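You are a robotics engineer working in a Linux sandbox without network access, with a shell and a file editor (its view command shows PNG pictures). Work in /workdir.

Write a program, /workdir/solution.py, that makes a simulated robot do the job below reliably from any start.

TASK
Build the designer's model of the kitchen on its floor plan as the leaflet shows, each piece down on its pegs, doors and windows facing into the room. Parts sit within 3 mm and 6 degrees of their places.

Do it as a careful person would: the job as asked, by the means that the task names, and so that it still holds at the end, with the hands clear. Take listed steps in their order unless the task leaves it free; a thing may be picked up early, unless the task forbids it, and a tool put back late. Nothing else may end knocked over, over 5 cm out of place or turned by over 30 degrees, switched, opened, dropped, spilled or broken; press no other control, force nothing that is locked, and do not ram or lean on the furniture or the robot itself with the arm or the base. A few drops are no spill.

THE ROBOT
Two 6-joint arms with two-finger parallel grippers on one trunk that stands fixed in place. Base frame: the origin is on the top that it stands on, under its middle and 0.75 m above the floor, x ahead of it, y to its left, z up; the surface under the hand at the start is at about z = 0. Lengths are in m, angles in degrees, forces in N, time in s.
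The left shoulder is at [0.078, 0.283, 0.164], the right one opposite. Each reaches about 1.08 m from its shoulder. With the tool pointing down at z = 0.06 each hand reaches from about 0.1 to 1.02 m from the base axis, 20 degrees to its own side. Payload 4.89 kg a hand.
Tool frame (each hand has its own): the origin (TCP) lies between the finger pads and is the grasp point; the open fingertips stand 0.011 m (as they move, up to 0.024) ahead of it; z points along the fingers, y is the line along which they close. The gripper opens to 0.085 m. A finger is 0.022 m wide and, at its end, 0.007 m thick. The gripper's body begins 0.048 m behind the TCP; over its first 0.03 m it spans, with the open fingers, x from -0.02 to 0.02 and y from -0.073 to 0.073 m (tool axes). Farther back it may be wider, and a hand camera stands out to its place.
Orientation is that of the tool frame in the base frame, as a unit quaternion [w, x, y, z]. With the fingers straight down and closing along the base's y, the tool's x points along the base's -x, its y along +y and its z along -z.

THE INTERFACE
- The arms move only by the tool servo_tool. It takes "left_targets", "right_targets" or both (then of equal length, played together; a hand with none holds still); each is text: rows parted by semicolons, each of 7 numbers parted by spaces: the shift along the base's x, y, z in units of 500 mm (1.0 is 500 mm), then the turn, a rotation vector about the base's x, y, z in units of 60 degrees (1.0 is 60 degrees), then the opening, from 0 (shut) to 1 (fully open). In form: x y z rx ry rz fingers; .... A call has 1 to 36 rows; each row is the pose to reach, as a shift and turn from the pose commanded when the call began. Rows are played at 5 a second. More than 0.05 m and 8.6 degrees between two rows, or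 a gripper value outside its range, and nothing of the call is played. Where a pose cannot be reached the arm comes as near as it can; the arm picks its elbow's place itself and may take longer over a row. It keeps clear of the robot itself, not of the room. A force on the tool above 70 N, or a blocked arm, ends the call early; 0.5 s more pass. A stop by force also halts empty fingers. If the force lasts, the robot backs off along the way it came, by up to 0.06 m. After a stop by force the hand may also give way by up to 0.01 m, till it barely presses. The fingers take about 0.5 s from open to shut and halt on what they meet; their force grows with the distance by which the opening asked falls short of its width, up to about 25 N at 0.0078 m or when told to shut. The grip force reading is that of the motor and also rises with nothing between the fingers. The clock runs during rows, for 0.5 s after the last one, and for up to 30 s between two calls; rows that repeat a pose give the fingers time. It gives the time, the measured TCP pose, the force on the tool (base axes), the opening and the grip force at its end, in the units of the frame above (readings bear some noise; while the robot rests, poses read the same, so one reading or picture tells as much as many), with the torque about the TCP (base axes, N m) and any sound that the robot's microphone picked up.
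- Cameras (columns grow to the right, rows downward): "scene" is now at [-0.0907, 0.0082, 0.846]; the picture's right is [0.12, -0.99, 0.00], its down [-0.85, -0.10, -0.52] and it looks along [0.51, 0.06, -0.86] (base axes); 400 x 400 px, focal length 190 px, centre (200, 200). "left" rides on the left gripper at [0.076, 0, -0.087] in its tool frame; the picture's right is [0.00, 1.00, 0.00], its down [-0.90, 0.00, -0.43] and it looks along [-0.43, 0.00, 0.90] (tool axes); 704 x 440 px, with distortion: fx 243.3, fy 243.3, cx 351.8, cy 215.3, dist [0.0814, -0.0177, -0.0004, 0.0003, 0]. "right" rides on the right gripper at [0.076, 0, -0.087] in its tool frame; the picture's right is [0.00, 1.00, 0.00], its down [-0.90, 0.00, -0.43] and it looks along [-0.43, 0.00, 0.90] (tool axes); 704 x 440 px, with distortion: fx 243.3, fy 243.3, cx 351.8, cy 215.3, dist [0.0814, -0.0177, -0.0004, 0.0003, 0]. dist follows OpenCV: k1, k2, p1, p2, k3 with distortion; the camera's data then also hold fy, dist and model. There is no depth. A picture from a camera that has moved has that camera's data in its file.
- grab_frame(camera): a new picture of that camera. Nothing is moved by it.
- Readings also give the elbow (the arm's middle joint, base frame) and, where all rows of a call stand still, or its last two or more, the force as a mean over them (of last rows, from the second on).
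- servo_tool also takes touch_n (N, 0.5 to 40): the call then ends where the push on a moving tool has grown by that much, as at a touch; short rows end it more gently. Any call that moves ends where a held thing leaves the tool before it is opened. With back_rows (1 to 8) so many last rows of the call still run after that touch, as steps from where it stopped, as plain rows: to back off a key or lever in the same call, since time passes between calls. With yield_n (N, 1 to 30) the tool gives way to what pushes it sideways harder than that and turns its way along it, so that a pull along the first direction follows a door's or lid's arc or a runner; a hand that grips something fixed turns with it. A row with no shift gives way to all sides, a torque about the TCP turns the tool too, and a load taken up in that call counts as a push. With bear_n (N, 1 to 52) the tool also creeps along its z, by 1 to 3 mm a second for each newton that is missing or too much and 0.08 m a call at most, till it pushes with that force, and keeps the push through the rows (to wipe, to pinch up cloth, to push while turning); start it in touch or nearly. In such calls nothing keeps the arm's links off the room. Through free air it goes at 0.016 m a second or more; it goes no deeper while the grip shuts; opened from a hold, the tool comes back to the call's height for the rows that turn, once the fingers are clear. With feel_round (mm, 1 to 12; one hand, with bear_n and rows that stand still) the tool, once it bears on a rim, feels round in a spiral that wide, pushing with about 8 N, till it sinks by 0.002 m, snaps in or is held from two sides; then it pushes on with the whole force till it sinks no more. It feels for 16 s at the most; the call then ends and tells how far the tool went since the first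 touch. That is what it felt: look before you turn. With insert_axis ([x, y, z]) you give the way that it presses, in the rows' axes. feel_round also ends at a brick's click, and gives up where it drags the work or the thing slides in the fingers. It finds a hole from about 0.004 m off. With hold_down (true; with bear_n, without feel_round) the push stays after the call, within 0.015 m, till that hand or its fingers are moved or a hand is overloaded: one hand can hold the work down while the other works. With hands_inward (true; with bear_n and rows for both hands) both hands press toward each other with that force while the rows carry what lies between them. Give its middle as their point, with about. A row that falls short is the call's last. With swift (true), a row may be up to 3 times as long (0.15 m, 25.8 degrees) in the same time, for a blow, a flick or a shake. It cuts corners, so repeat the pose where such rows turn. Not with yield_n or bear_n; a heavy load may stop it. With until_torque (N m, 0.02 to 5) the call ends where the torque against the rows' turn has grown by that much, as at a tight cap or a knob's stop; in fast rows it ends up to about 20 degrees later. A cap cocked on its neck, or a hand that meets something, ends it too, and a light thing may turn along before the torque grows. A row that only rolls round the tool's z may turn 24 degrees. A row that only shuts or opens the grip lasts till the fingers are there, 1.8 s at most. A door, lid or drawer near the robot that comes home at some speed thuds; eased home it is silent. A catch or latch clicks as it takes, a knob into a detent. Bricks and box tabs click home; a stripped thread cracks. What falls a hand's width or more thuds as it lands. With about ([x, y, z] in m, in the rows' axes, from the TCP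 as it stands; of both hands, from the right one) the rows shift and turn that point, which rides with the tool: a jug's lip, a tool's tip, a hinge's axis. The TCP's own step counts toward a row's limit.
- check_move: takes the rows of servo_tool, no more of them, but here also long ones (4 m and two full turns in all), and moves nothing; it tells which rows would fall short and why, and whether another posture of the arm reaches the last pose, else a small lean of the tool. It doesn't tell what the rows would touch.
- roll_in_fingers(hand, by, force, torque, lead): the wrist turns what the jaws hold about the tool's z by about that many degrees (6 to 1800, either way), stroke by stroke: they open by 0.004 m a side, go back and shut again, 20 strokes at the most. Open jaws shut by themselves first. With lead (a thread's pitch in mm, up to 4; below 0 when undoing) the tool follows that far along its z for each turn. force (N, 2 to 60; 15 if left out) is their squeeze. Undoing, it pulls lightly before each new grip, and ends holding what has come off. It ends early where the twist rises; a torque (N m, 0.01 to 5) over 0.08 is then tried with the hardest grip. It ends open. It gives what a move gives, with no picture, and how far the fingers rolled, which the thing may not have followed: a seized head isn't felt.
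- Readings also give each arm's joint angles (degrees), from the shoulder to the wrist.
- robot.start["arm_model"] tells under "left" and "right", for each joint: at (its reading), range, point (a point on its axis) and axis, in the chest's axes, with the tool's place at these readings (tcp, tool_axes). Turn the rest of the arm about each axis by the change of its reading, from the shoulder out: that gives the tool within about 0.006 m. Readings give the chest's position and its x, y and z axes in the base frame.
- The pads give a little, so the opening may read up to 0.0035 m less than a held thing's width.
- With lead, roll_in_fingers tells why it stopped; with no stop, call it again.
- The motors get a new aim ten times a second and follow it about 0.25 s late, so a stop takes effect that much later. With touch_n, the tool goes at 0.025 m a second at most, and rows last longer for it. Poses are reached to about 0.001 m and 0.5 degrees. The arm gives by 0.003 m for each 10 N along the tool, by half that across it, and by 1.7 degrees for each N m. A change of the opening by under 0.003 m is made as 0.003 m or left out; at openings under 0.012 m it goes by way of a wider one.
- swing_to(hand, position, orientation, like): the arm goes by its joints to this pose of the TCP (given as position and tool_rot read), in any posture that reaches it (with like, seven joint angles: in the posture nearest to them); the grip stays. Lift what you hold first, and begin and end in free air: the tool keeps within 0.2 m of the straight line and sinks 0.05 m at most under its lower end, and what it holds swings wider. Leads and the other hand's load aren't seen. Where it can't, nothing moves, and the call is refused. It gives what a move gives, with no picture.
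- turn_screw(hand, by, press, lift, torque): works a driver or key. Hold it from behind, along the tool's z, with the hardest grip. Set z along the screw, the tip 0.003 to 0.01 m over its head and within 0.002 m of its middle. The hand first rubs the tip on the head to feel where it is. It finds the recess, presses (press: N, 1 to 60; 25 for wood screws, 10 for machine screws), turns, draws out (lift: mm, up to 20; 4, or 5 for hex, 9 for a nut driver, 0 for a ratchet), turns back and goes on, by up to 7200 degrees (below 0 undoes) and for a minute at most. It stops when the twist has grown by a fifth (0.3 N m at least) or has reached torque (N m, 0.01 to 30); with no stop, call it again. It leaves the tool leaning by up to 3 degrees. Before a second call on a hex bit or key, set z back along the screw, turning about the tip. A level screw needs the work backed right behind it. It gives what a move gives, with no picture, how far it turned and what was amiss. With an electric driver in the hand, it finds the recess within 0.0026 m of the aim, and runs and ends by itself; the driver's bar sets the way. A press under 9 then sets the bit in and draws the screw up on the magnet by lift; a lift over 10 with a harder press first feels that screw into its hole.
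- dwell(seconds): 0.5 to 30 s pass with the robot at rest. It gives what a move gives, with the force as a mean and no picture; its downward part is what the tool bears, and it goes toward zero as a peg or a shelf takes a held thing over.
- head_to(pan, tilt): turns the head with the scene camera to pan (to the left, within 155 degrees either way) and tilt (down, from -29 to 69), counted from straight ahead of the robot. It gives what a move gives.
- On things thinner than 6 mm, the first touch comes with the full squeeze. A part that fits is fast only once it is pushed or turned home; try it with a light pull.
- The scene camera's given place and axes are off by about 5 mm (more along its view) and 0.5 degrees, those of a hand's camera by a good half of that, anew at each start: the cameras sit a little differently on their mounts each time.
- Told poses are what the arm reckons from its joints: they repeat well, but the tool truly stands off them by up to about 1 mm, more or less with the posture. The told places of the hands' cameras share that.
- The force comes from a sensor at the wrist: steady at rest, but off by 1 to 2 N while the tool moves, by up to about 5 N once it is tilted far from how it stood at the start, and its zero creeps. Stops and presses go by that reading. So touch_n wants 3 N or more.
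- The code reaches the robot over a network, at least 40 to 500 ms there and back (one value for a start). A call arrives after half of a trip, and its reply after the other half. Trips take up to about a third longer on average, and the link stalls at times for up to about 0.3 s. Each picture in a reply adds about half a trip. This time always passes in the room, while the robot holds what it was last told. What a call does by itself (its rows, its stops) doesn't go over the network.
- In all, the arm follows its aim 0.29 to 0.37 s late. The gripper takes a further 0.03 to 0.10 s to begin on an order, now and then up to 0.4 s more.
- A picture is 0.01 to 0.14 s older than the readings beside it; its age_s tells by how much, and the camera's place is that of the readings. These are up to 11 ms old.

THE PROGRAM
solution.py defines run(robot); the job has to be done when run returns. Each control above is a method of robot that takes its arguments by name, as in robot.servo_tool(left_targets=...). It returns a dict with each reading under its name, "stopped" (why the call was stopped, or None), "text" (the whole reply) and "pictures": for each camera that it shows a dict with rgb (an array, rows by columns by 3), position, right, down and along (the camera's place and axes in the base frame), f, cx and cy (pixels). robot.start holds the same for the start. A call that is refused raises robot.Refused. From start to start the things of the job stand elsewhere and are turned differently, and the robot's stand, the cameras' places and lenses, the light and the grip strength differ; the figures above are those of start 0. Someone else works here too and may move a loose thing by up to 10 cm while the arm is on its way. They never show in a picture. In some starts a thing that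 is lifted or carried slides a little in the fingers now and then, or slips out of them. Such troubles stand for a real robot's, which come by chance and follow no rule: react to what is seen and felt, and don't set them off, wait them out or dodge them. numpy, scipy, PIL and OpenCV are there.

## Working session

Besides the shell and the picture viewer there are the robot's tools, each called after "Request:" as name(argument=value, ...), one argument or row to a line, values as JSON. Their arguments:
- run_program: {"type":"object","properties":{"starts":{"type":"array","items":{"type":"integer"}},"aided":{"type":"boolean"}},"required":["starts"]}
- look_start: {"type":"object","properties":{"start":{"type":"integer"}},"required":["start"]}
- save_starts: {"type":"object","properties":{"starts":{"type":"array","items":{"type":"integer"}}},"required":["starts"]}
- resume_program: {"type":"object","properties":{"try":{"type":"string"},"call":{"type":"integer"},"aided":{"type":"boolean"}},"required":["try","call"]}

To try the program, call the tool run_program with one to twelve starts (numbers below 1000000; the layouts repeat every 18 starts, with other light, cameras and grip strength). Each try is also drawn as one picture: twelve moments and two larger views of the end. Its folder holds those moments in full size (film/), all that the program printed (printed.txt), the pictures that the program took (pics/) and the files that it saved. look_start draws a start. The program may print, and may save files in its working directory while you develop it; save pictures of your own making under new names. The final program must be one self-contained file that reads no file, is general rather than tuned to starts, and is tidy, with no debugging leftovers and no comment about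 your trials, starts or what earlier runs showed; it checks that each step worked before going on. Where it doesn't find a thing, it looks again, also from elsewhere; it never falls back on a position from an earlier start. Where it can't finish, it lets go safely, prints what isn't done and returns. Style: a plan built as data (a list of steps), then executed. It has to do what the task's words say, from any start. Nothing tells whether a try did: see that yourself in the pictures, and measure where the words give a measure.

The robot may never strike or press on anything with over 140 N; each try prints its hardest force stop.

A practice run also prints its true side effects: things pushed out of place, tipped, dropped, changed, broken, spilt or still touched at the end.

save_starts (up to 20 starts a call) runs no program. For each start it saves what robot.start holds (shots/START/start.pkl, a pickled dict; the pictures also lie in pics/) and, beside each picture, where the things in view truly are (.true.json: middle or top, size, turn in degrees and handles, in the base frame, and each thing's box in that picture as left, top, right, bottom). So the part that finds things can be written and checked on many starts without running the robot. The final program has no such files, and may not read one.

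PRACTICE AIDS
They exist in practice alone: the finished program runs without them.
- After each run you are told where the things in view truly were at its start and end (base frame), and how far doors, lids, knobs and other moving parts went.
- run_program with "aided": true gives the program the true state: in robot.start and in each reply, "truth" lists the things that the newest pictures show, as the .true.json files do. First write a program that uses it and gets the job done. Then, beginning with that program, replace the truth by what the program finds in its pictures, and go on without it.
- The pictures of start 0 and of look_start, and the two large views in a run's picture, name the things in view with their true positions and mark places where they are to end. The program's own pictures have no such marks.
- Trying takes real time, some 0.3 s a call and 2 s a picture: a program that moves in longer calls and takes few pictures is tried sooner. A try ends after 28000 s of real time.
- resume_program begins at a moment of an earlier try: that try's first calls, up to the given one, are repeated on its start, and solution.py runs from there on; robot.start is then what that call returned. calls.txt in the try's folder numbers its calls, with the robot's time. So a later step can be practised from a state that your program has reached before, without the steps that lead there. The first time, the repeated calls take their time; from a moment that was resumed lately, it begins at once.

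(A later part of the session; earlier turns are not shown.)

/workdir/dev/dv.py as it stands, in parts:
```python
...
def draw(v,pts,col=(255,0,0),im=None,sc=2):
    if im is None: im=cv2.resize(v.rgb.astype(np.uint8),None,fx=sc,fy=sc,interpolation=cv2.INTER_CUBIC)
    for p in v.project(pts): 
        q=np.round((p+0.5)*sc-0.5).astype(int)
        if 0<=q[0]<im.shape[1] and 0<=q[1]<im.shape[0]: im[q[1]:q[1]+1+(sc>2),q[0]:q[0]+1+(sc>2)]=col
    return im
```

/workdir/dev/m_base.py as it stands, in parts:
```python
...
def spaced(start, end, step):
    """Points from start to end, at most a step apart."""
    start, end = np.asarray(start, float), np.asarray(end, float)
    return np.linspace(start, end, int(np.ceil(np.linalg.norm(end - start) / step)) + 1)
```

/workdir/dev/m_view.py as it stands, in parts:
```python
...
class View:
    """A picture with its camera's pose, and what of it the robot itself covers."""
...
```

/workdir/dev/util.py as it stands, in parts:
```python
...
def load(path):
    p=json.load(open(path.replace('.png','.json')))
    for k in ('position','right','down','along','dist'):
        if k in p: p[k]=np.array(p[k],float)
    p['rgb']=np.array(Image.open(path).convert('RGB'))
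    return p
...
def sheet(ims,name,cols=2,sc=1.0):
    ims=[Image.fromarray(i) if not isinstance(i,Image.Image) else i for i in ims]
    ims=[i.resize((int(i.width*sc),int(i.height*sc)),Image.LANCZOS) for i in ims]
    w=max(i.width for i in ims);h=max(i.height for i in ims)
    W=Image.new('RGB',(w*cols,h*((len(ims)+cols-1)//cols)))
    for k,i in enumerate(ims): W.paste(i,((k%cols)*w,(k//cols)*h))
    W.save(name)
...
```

```bash
cd /workdir; grep -v "^At the" runs/017_start1/printed.txt | grep -E "PICK|push|stands|FAILED|STOPPED|watch|SOUND" | cut -c1-150 | head -130
```

```text
  236 PICK drawer chest right [0.28,-0.2,0.03] w33 o49 contact [-0.0,0.0,35.0] lean 0 merit 1.00
  290   push True [2.8,0.1,1.0] 0.6 [1.2,-0.9,4.0] 2.0
  295   stands drawer chest True 0.89/0.87/108 [-2.7,0.7,0.8][0.4,2.3,0.1] looks 0 true [0.1,-0.4,0.0] 1
  316 FAILED the fridge isn't in its place
  316 PICK beadboard niche right [0.35,-0.2,0.01] w18 o34 contact [-0.0,0.0,14.0] lean 0 merit 0.94
  360   push True [-0.1,-0.3,-0.3] 0.0 [1.2,-0.6,4.2] 1.9
  366   stands beadboard niche True 0.91/0.87/77 [0.3,0.3,0.5][-0.0,-0.3,-0.1] looks 0 true [0.7,-0.1,0.5] 1
  366 PICK pantry right [0.37,-0.28,0.06] w27 o43 contact [0.0,-0.0,110.0] lean 0 merit 1.00
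  412   push False [-1.5,-0.9,7.8] 3.5
  432   watch True
  445   push True [2.5,0.2,0.6] -0.1 [2.5,0.5,2.8] 1.7
  451   stands pantry True 0.94/0.96/99 [-0.5,0.8,0.1][0.2,0.2,-0.2] looks 0 true [0.0,0.7,0.5] -0
  451 PICK china cupboard right [0.42,-0.19,0.02] w22 o28 contact [-0.0,0.0,36.0] lean 0 merit 0.85
  508   push True [0.1,-0.2,0.1] 0.1 [1.1,-0.3,5.0] 2.3
  514   stands china cupboard True 0.95/0.96/73 [0.5,0.2,0.6][-0.1,-0.5,-0.5] looks 0 true [-0.3,1.1,0.5] -0
  514 PICK pantry right [0.14,-0.21,0.06] w33 o49 contact [-0.0,0.0,110.0] lean 0 merit 1.00
  561   push True [0.2,1.0,0.6] 0.3 [-1.3,0.5,6.1] 2.7
  566   stands pantry True 0.99/0.99/70 [-0.6,-0.6,0.8][-0.5,0.6,-0.1] looks 0 true [0.2,-0.2,0.5] 1
  566 PICK crown molding right [0.15,-0.34,0.01] w33 o49 contact [22.0,0.0,9.0] lean 33 merit -0.15
  599 PICK crown molding right [0.15,-0.34,0.01] w33 o49 contact [22.0,0.0,9.0] lean 33 merit -0.15
  639   push False [-1.6,-1.3,13.0] 7.0
  658   watch True
  673   push True [-0.3,0.4,0.3] -0.6 [-1.8,-1.0,8.6] 2.6
  679   stands crown molding True 0.69/0.72/116 [-0.9,0.3,1.6][0.1,-0.3,0.2] looks 0 true [0.8,-0.4,0.0] 1
  679 PICK knee wall right [0.47,-0.23,0.03] w20 o36 contact [-0.0,0.0,43.0] lean 0 merit 1.00
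  736   push False [-0.9,-2.0,5.9] 2.6
  753   watch True
  764   push False [-1.0,-3.7,8.4] 2.8
  774   push True [0.6,0.0,0.2] -0.1 [0.3,0.1,3.5] 1.4
  780   stands knee wall True 0.96/0.97/95 [-0.3,-0.5,1.2][-0.0,1.0,0.0] looks 0 true None
  811 PICK island base left [0.33,0.33,0.02] w48 o64 contact [0.0,0.0,28.0] lean 0 merit 1.00
  867   push True [0.2,-2.2,1.0] 0.4 [-0.7,-0.1,4.0] 1.7
  872   stands island base True 0.97/0.96/128 [-0.1,0.3,0.6][0.7,0.3,-0.1] looks 0 true [-0.3,0.5,0.5] -0
  872 PICK sink unit left [0.47,0.33,0.02] w32 o48 contact [0.0,-8.0,26.0] lean 12 merit 0.81
  934   push False [-4.5,1.6,10.9] 4.5
  951   watch True
  964   push True [-0.6,0.3,-0.1] 0.0 [-0.1,-0.3,5.1] 2.2
  970   stands sink unit True 1.00/1.00/113 [-0.3,0.2,1.4][0.6,-0.1,0.1] looks 0 true [-0.3,0.8,0.5] 0
  970 PICK balustrade right [0.51,-0.26,0.03] w12 o28 contact [-0.0,0.0,47.0] lean 0 merit 0.69
 1022   push False [-1.2,-1.0,5.7] 2.5
 1043   watch True
 1058   push True [0.1,0.2,-0.2] -0.1 [-0.9,0.3,4.8] 1.5
 1064   stands balustrade True 0.76/0.85/100 [0.4,0.4,-0.4][0.6,0.3,-0.3] looks 0 true None
 1064 PICK island top right [0.24,0.34,0.01] w55 o71 contact [0.0,0.0,6.0] lean 0 merit 0.67
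 1125   push True [-0.4,-0.1,0.7] 0.6 [0.0,-0.2,2.4] 1.4
 1130   stands island top True 0.99/0.98/141 [0.0,0.1,0.6][0.6,0.1,0.0] looks 0 true [-0.3,-0.3,0.0] -179
 1148 PICK sink counter left [0.53,0.48,0.01] w34 o50 contact [0.0,0.0,6.0] lean 0 merit 0.67
 1197   push True [-0.7,0.7,0.2] -0.1 [-1.8,3.8,7.6] 1.6
 1202   stands sink counter True 0.95/0.96/127 [-0.2,1.1,0.8][-0.8,-0.2,-0.1] looks 0 true [-0.1,0.5,0.0] 0
 1202 PICK pedal bin right [0.6,-0.37,0.01] w16 o32 contact [0.0,-0.0,15.0] lean 0 merit 0.57
 1264   push True [-0.2,-0.8,2.4] 0.9 [-2.2,-2.6,10.7] 4.6
 1269   stands pedal bin True 0.93/0.94/46 [-0.7,0.3,0.3][-0.2,0.2,0.0] looks 0 true [-0.0,0.5,0.5] 176
 1269 PICK microwave right [0.61,-0.24,0.01] w20 o36 contact [0.0,2.0,11.0] lean 12 merit 0.66
 1318   push True [0.2,1.0,0.3] -0.1 [-0.8,-0.6,4.8] 1.8
 1323   stands microwave True 0.98/0.98/43 [0.1,0.0,0.4][-0.7,-0.1,-0.0] looks 0 true [-0.8,0.6,0.5] 1
 1323 PICK arch left [0.33,0.45,0.08] w12 o28 contact [-0.0,0.0,126.0] lean 0 merit 1.00
 1370   watch True
 1383   push True [1.4,-0.1,-0.8] 0.1 [0.3,0.9,6.0] 2.1
 1390   stands arch True 1.00/1.00/99 [0.5,-0.0,1.8][-0.0,-0.1,-0.0] looks 0 true None
 1390 PICK hutch wall left [0.34,0.5,0.08] w12 o28 contact [55.0,0.0,125.0] lean 0 merit -0.33
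 1452   watch True
 1466   push True [-0.8,0.7,3.0] 0.9 [-2.1,1.2,11.6] 4.6
 1498   push True [0.1,0.2,1.1] -0.1 [-0.3,1.6,6.6] 2.9
 1504   stands hutch wall True 1.00/1.00/108 [0.1,-0.1,-1.3][-0.1,-0.1,-0.1] looks 0 true [-1.0,-0.1,-0.0] 0
 1532 PICK patio door wall right [0.37,-0.38,0.07] w12 o28 contact [0.0,0.0,110.0] lean 0 merit 1.00
 1604   watch True
 1616   push False [0.3,0.1,10.9] 4.6
 1643   push False [-1.2,-1.0,9.4] 3.3
 1652   push False [-6.8,0.1,13.6] 4.7
 1661   push False [-6.3,0.2,12.0] 5.3
 1688   push False [-1.7,-0.6,9.4] 3.6
 1696   push False [-0.2,-1.3,10.1] 5.0
 1704   push False [1.3,0.5,10.8] 5.2
 1719   watch False
 1733   push False [2.5,0.0,7.4] 3.3
 1754   watch True
 1769   push False [2.5,0.0,6.4] 2.9
 1779   push True [0.1,-1.1,0.5] 0.3 [-1.2,-1.1,4.1] 1.3
 1784   stands patio door wall True 1.00/1.00/148 [0.0,0.5,-0.6][-0.0,0.1,0.1] looks 0 true None
 1784 PICK window wall right [0.37,-0.43,0.06] w12 o28 contact [0.0,0.0,95.0] lean 0 merit 1.00
 1871   watch True
 1886   push False [1.9,0.3,8.3] 3.1
 1915   push False [-0.6,-0.3,7.3] 4.7
 1923   push False [0.1,-0.6,9.7] 4.9
 1932   push False [0.5,-0.5,9.7] 4.0
 1959   push False [-0.3,-0.7,9.9] 4.9
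 1967   push False [-2.4,-0.7,9.7] 4.9
 1976   push False [3.4,-0.3,7.6] 4.5
 1998   watch True
 2011   push False [-1.7,-1.0,10.3] 4.5
 2041   push True [2.3,-2.1,1.4] 1.3 [1.0,-3.0,10.4] 5.0
 2056   push False [-4.8,-1.9,13.3] 7.1
 2087   watch True
 2093 STOPPED stopped in row 3 (right hand): the force on the tool changed by as much as was asked; the commanded pose now lies on the
 2111 STOPPED stopped in row 3 (right hand): the force on the tool changed by as much as was asked; the commanded pose now lies on the
 2130 STOPPED stopped in row 3 (right hand): the force on the tool changed by as much as was asked; the commanded pose now lies on the
 2148   watch True
 2155 STOPPED stopped in row 3 (right hand): the force on the tool changed by as much as was asked; the commanded pose now lies on the
 2173 STOPPED stopped in row 3 (right hand): the force on the tool changed by as much as was asked; the commanded pose now lies on the
 2220   watch True
 2226 STOPPED stopped in row 3 (right hand): the force on the tool changed by as much as was asked; the commanded pose now lies on the
 2245 STOPPED stopped in row 3 (right hand): the force on the tool changed by as much as was asked; the commanded pose now lies on the
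 2263 STOPPED stopped in row 3 (right hand): the force on the tool changed by as much as was asked; the commanded pose now lies on the
 2282   watch True
 2295   push False [-1.3,-0.8,5.5] 2.4
 2325   push False [-5.2,-1.9,12.6] 7.1
 2354   watch True
 2368   push True [-0.3,0.4,0.8] -0.1 [0.7,0.3,3.6] 1.0
 2392   stands window wall True 0.89/0.85/394 [-0.2,-0.3,-0.2][-0.1,0.1,0.0] looks 1 true None
 2418   stands china cupboard True 1.00/1.00/58 [0.0,-0.1,-0.1][0.3,0.2,0.3] looks 0 true [-1.4,-0.3,0.5] 0
 2418   stands crown molding True 0.75/0.77/133 [-0.0,0.6,0.2][1.6,-0.0,0.0] looks 0 true [0.1,-0.4,0.0] 0
 2418   stands balustrade True 0.89/0.89/505 [-0.3,0.1,0.0][-0.0,0.3,-0.2] looks 0 true None
 2418   stands island top True 0.92/0.94/557 [0.0,-0.2,-0.1][-0.0,-0.0,-0.1] looks 0 true [0.2,0.5,0.0] -180
 2418   stands pedal bin True 1.00/1.00/90 [0.3,0.3,-0.2][-0.3,-0.2,0.0] looks 0 true [0.2,-0.2,0.5] 175
 2452   stands microwave False 0.38/0.36/177 [-1.3,-0.1,-2.0][0.1,-0.2,-0.2] looks 2 true [-0.9,-23.3,2.5] 0
 2452   stands arch True 0.44/0.44/372 [-0.8,0.8,0.4][0.8,0.6,0.7] looks 0 true None
 2477   stands hutch wall True 0.43/0.41/719 [-0.2,0.1,-0.2][0.8,0.5,-0.1] looks 2 true [11.8,-1.1,-0.0] 0
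 2477   stands patio door wall True 0.96/0.84/180 [-0.6,0.2,-0.1][0.1,0.4,0.1] looks 0 true None
 2477   stands window wall True 0.98/0.98/402 [0.2,-0.0,0.1][-0.1,-0.0,0.1] looks 0 true None
 4318 STOPPED stopped in row 6 (left hand): the force on the tool passed its limit at 70 N (the readings are from after the stop); the
 4357 FAILED the microwave isn't in its place
```

```bash
cd /workdir; grep -n -B6 -A8 "left the fingers" runs/017_start0/printed.txt | cut -c1-170 | head -70; grep -c "left the fingers" runs/01[4-7]*/printed.txt; ls runs/017_start0
```

```text
126- 1227   stands sink unit True 0.93/0.90/123 [-0.5,0.4,1.3][0.3,-0.1,-0.3] looks 0 true [-0.5,2.1,0.5] -1
127- 1227 face balustrade True [9.19,11.97] looks 0
128- 1227 PICK balustrade right [0.54,-0.27,0.03] w12 o28 contact [-0.0,0.0,47.0] lean 0 merit 0.69
129- 1250   over 0.74 true-est None
130- 1258   lifted w12.0 F [-0.2,-1.0,-1.0] 0.86/0.87/49 slid [0.6,0.1,-0.9][-0.0,-0.0,-0.0] true None
131- 1263 STOPPED stopped in row 8 (right hand): the held thing left the tool; the commanded pose is now the measured one
132:At the balustrade: the balustrade has left the fingers.
133- 1280 detect [0.19,0.63,-0.4,0.04] missing [] [('windo', 76, '[0.467,-0.464,0.063]', '[0.0,0.0,1.0]'), ('balus', 71, '[0.425,-0.203,0.006]', '[0.0,1.0,0.0]'), ('balus
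134- 1303 examine balustrade True 0.72 -> 0.68 [0.42,-0.2,0.01] true-est None
135- 1303 face balustrade True [5.64,5.98,6.8,7.47] looks 0
136- 1303 PICK balustrade right [0.42,-0.2,0.01] w52 o68 contact [2.0,3.0,26.0] lean 33 merit -0.22
137- 1316   over 0.85 true-est None
138- 1323   lifted w52.0 F [-1.7,-0.1,1.2] 0.71/0.65/177 slid [-0.7,0.4,-0.1][-0.1,-0.0,-1.0] true None
139- 1323   set down [0.49,-0.23,0.05]
140- 1328 STOPPED stopped in row 5 (right hand): the held thing left the tool; the commanded pose is now the measured one
141:At the balustrade: the balustrade has left the fingers.
142- 1345 detect [0.21,0.65,-0.43,0.01] missing [] [('windo', 76, '[0.467,-0.464,0.063]', '[0.0,0.0,1.0]'), ('balus', 73, '[0.425,-0.207,0.004]', '[0.0,1.0,0.0]'), ('balu
143- 1345 face balustrade True [2.98,2.97,3.27,3.78] looks 0
144- 1345 PICK balustrade right [0.42,-0.21,0.0] w52 o68 contact [-33.0,3.0,26.0] lean 35 merit -0.86
145- 1363   over 0.93 true-est None
146- 1371   lifted w52.0 F [-1.7,-0.3,0.1] 0.70/0.61/184 slid [0.0,0.3,0.4][0.1,0.0,-0.2] true None
147- 1371   set down [0.49,-0.23,0.05]
148- 1388 STOPPED stopped in row 13 (right hand): the force on the tool changed by as much as was asked; the commanded pose now lies on th
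149- 1409 examine balustrade False 0.93 -> 0.52 [0.48,-0.25,0.05] true-est None
runs/014_start0/printed.txt:0
runs/014_start10/printed.txt:0
runs/015_start4/printed.txt:0
runs/016_start4/printed.txt:0
runs/017_start0/printed.txt:2
runs/017_start1/printed.txt:0
runs/017_start11/printed.txt:0
runs/017_start12/printed.txt:0
runs/017_start2/printed.txt:0
runs/017_start5/printed.txt:0
calls.txt
film
film.png
log.pkl
pics
printed.txt
solution.py
```

```bash
cd /workdir; ls runs/017_start0/film | head -20; cat dev/t62.py; cat dev/t63.py; grep -h "^At the" runs/017*/printed.txt | sed 's/At the [a-z ]*: //' | cut -c1-70 | sort | uniq -c | sort -rn | head -30
```

```text
00_0s.png
01_55s.png
02_187s.png
03_298s.png
04_468s.png
05_894s.png
06_1104s.png
07_1513s.png
08_1868s.png
09_2298s.png
10_3137s.png
11_3341s.png
from t54 import *
import dv
rows=[]
for name in sys.argv[1:]:
    R=Run(name); ev=[e for e in R.log if e[0]!='pic']; seen=[]
    for k,e in enumerate(ev):
        if e[0]!='examine': continue
        ns=[]
        for f in ev[k+1:]:
            if f[0]!='note': break
            ns.append(f[2][0])
        if len(ns)<2: continue
        b=R.restore(e,False); site=b.site; p=[p for p in site.loose if not p.sure and p.kind.name==e[2][0]][-1]
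        if any(n==p.kind.name and np.linalg.norm(m-p.middle)<0.01 for n,m in seen): continue
        seen.append((p.kind.name,p.middle)); vs=[R.view(i) for i in ns[:2]]; out=[]; p0=p.pose; lv=p.level
        for sl in 1e-3,0.5,1.0:
            dv.SLACK=sl; p.pose,p.level=p0,lv; fit_loose(p,vs,site.sights(p)); out.append(p.share)
        tt=[t for i in ns for t in R.truth(i) or [] if t['name'].endswith(p.kind.name)]
        d=min([np.linalg.norm(t['centre']-p.middle) for t in tt],default=9)
        rows.append((d<0.008,out[1],name[4:],round(e[1]['t']),p.kind.name,r1(out,2),r1(p.middle,2),'?' if d==9 else round(d*1000)))
for r in sorted(rows):
    if r[0] or r[1]>0.5: print(*r[:1],*r[2:])
print(len(rows))
from rp import *
ims=[]
for arg in sys.argv[1:]:
    name,t=arg.split(':'); R=Run(name); ev=[e for e in R.log if e[0]!='pic']
    e=R.at(float(t),'examine'); k=[i for i,x in enumerate(ev) if x is e][0]
    ns=[f[2][0] for f in ev[k+1:k+3] if f[0]=='note']
    b=R.restore(e,False); site=b.site; p=[p for p in site.loose if not p.sure and p.kind.name==e[2][0]][-1]
    vs=[R.view(i) for i in ns]; fit_loose(p,vs,site.sights(p))
    _,_,ms=fit_outline(p.kind.outline,vs,lambda v,_:p.pose,[1e-6],(1.5,),site.sights(p),0.5)
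    for m in ms:
        pts=apply(p.pose,p.kind.outline.points[m.index])
        ims.append(overlay(m.view,[(pts[m.hits],(0,255,0)),(pts[~m.hits],(255,0,0))],p.middle,75,3,0.8))
sheet(ims,'/workdir/o.png',4)
    108 row 4 steps farther than a row can; nothing moved.
     88 the right arm finds no way.
     87 there is no place to put the crown molding.
     86 the crown molding can't be taken.
     61 the right arm fell short.
     15 the grip on the crown molding is amiss.
     11 the right arm was stopped in row 2 (right hand): the force on the tool
     10 the left arm fell short.
      6 the crown molding isn't where it was.
      4 the pantry isn't where it was.
      4 the fingers don't get to the crown molding.
      3 the window wall doesn't go on its pegs.
      2 the sink unit isn't where it was.
      2 the hutch wall isn't where it was.
      2 the fridge isn't where it was.
      2 the balustrade has left the fingers.
      2 the arch isn't where it was.
      1 the right arm was stopped in row 5 (right hand): the force on the tool
      1 the pedal bin isn't where it was.
      1 the patio door wall isn't where it was.
      1 the patio door wall doesn't go on its pegs.
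      1 the microwave can't be taken.
      1 the left arm was stopped in row 6 (left hand): the force on the tool p
      1 the island top isn't where it was.
      1 the island base isn't where it was.
      1 the grip on the pantry is amiss.
      1 the grip on the beadboard niche is amiss.
      1 the china cupboard isn't where it was.
```

View /workdir/runs/017_start1/film.png

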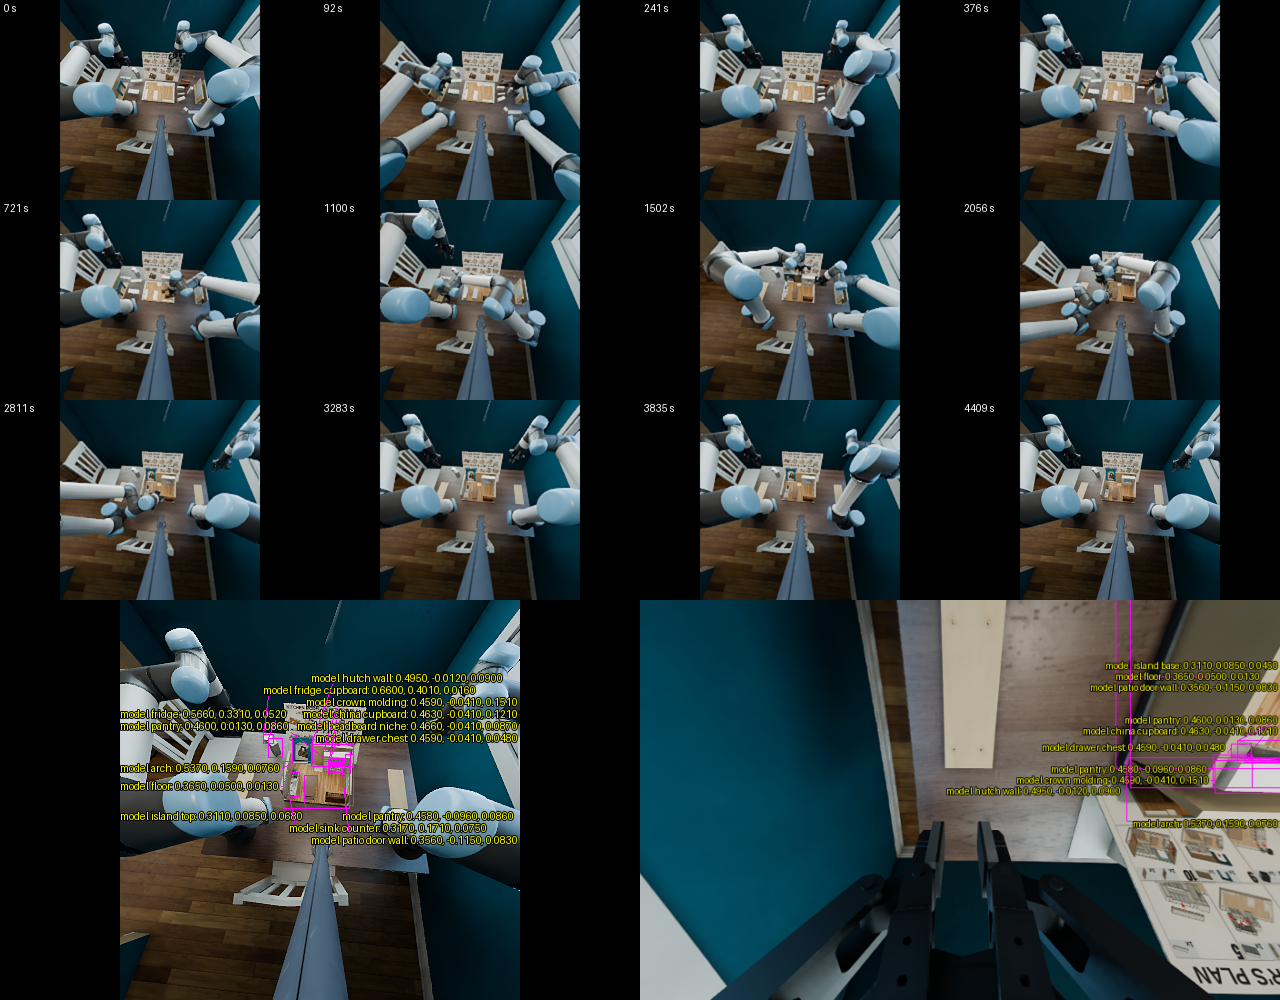

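```bash
cd /workdir; cat > dev/t67.py <<'E'
from dv import *
ims=[]
for s in range(18):
    st=pickle.load(open(f'shots/{s}/start.pkl','rb')); v=View(st['pictures']['scene'])
    im=None
    for z,col in((0.0,(255,255,0)),(0.2,(255,0,0))):
        pts=np.vstack([spaced((-0.12,-0.3,z),(-0.12,0.3,z),0.005),spaced((-0.12,0.3,z),(-0.3,0.3,z),0.005),spaced((-0.12,-0.3,z),(-0.3,-0.3,z),0.005),spaced((-0.1,0.77,z),(0.9,0.77,z),0.005),spaced((-0.1,-0.77,z),(0.9,-0.77,z),0.005)])
        im=draw(v,pts,col,im,1)
    ims.append(im[60:340])
sheet(ims,'/workdir/o.png',4)
E
python dev/t67.py
```

```text
(no output)
```

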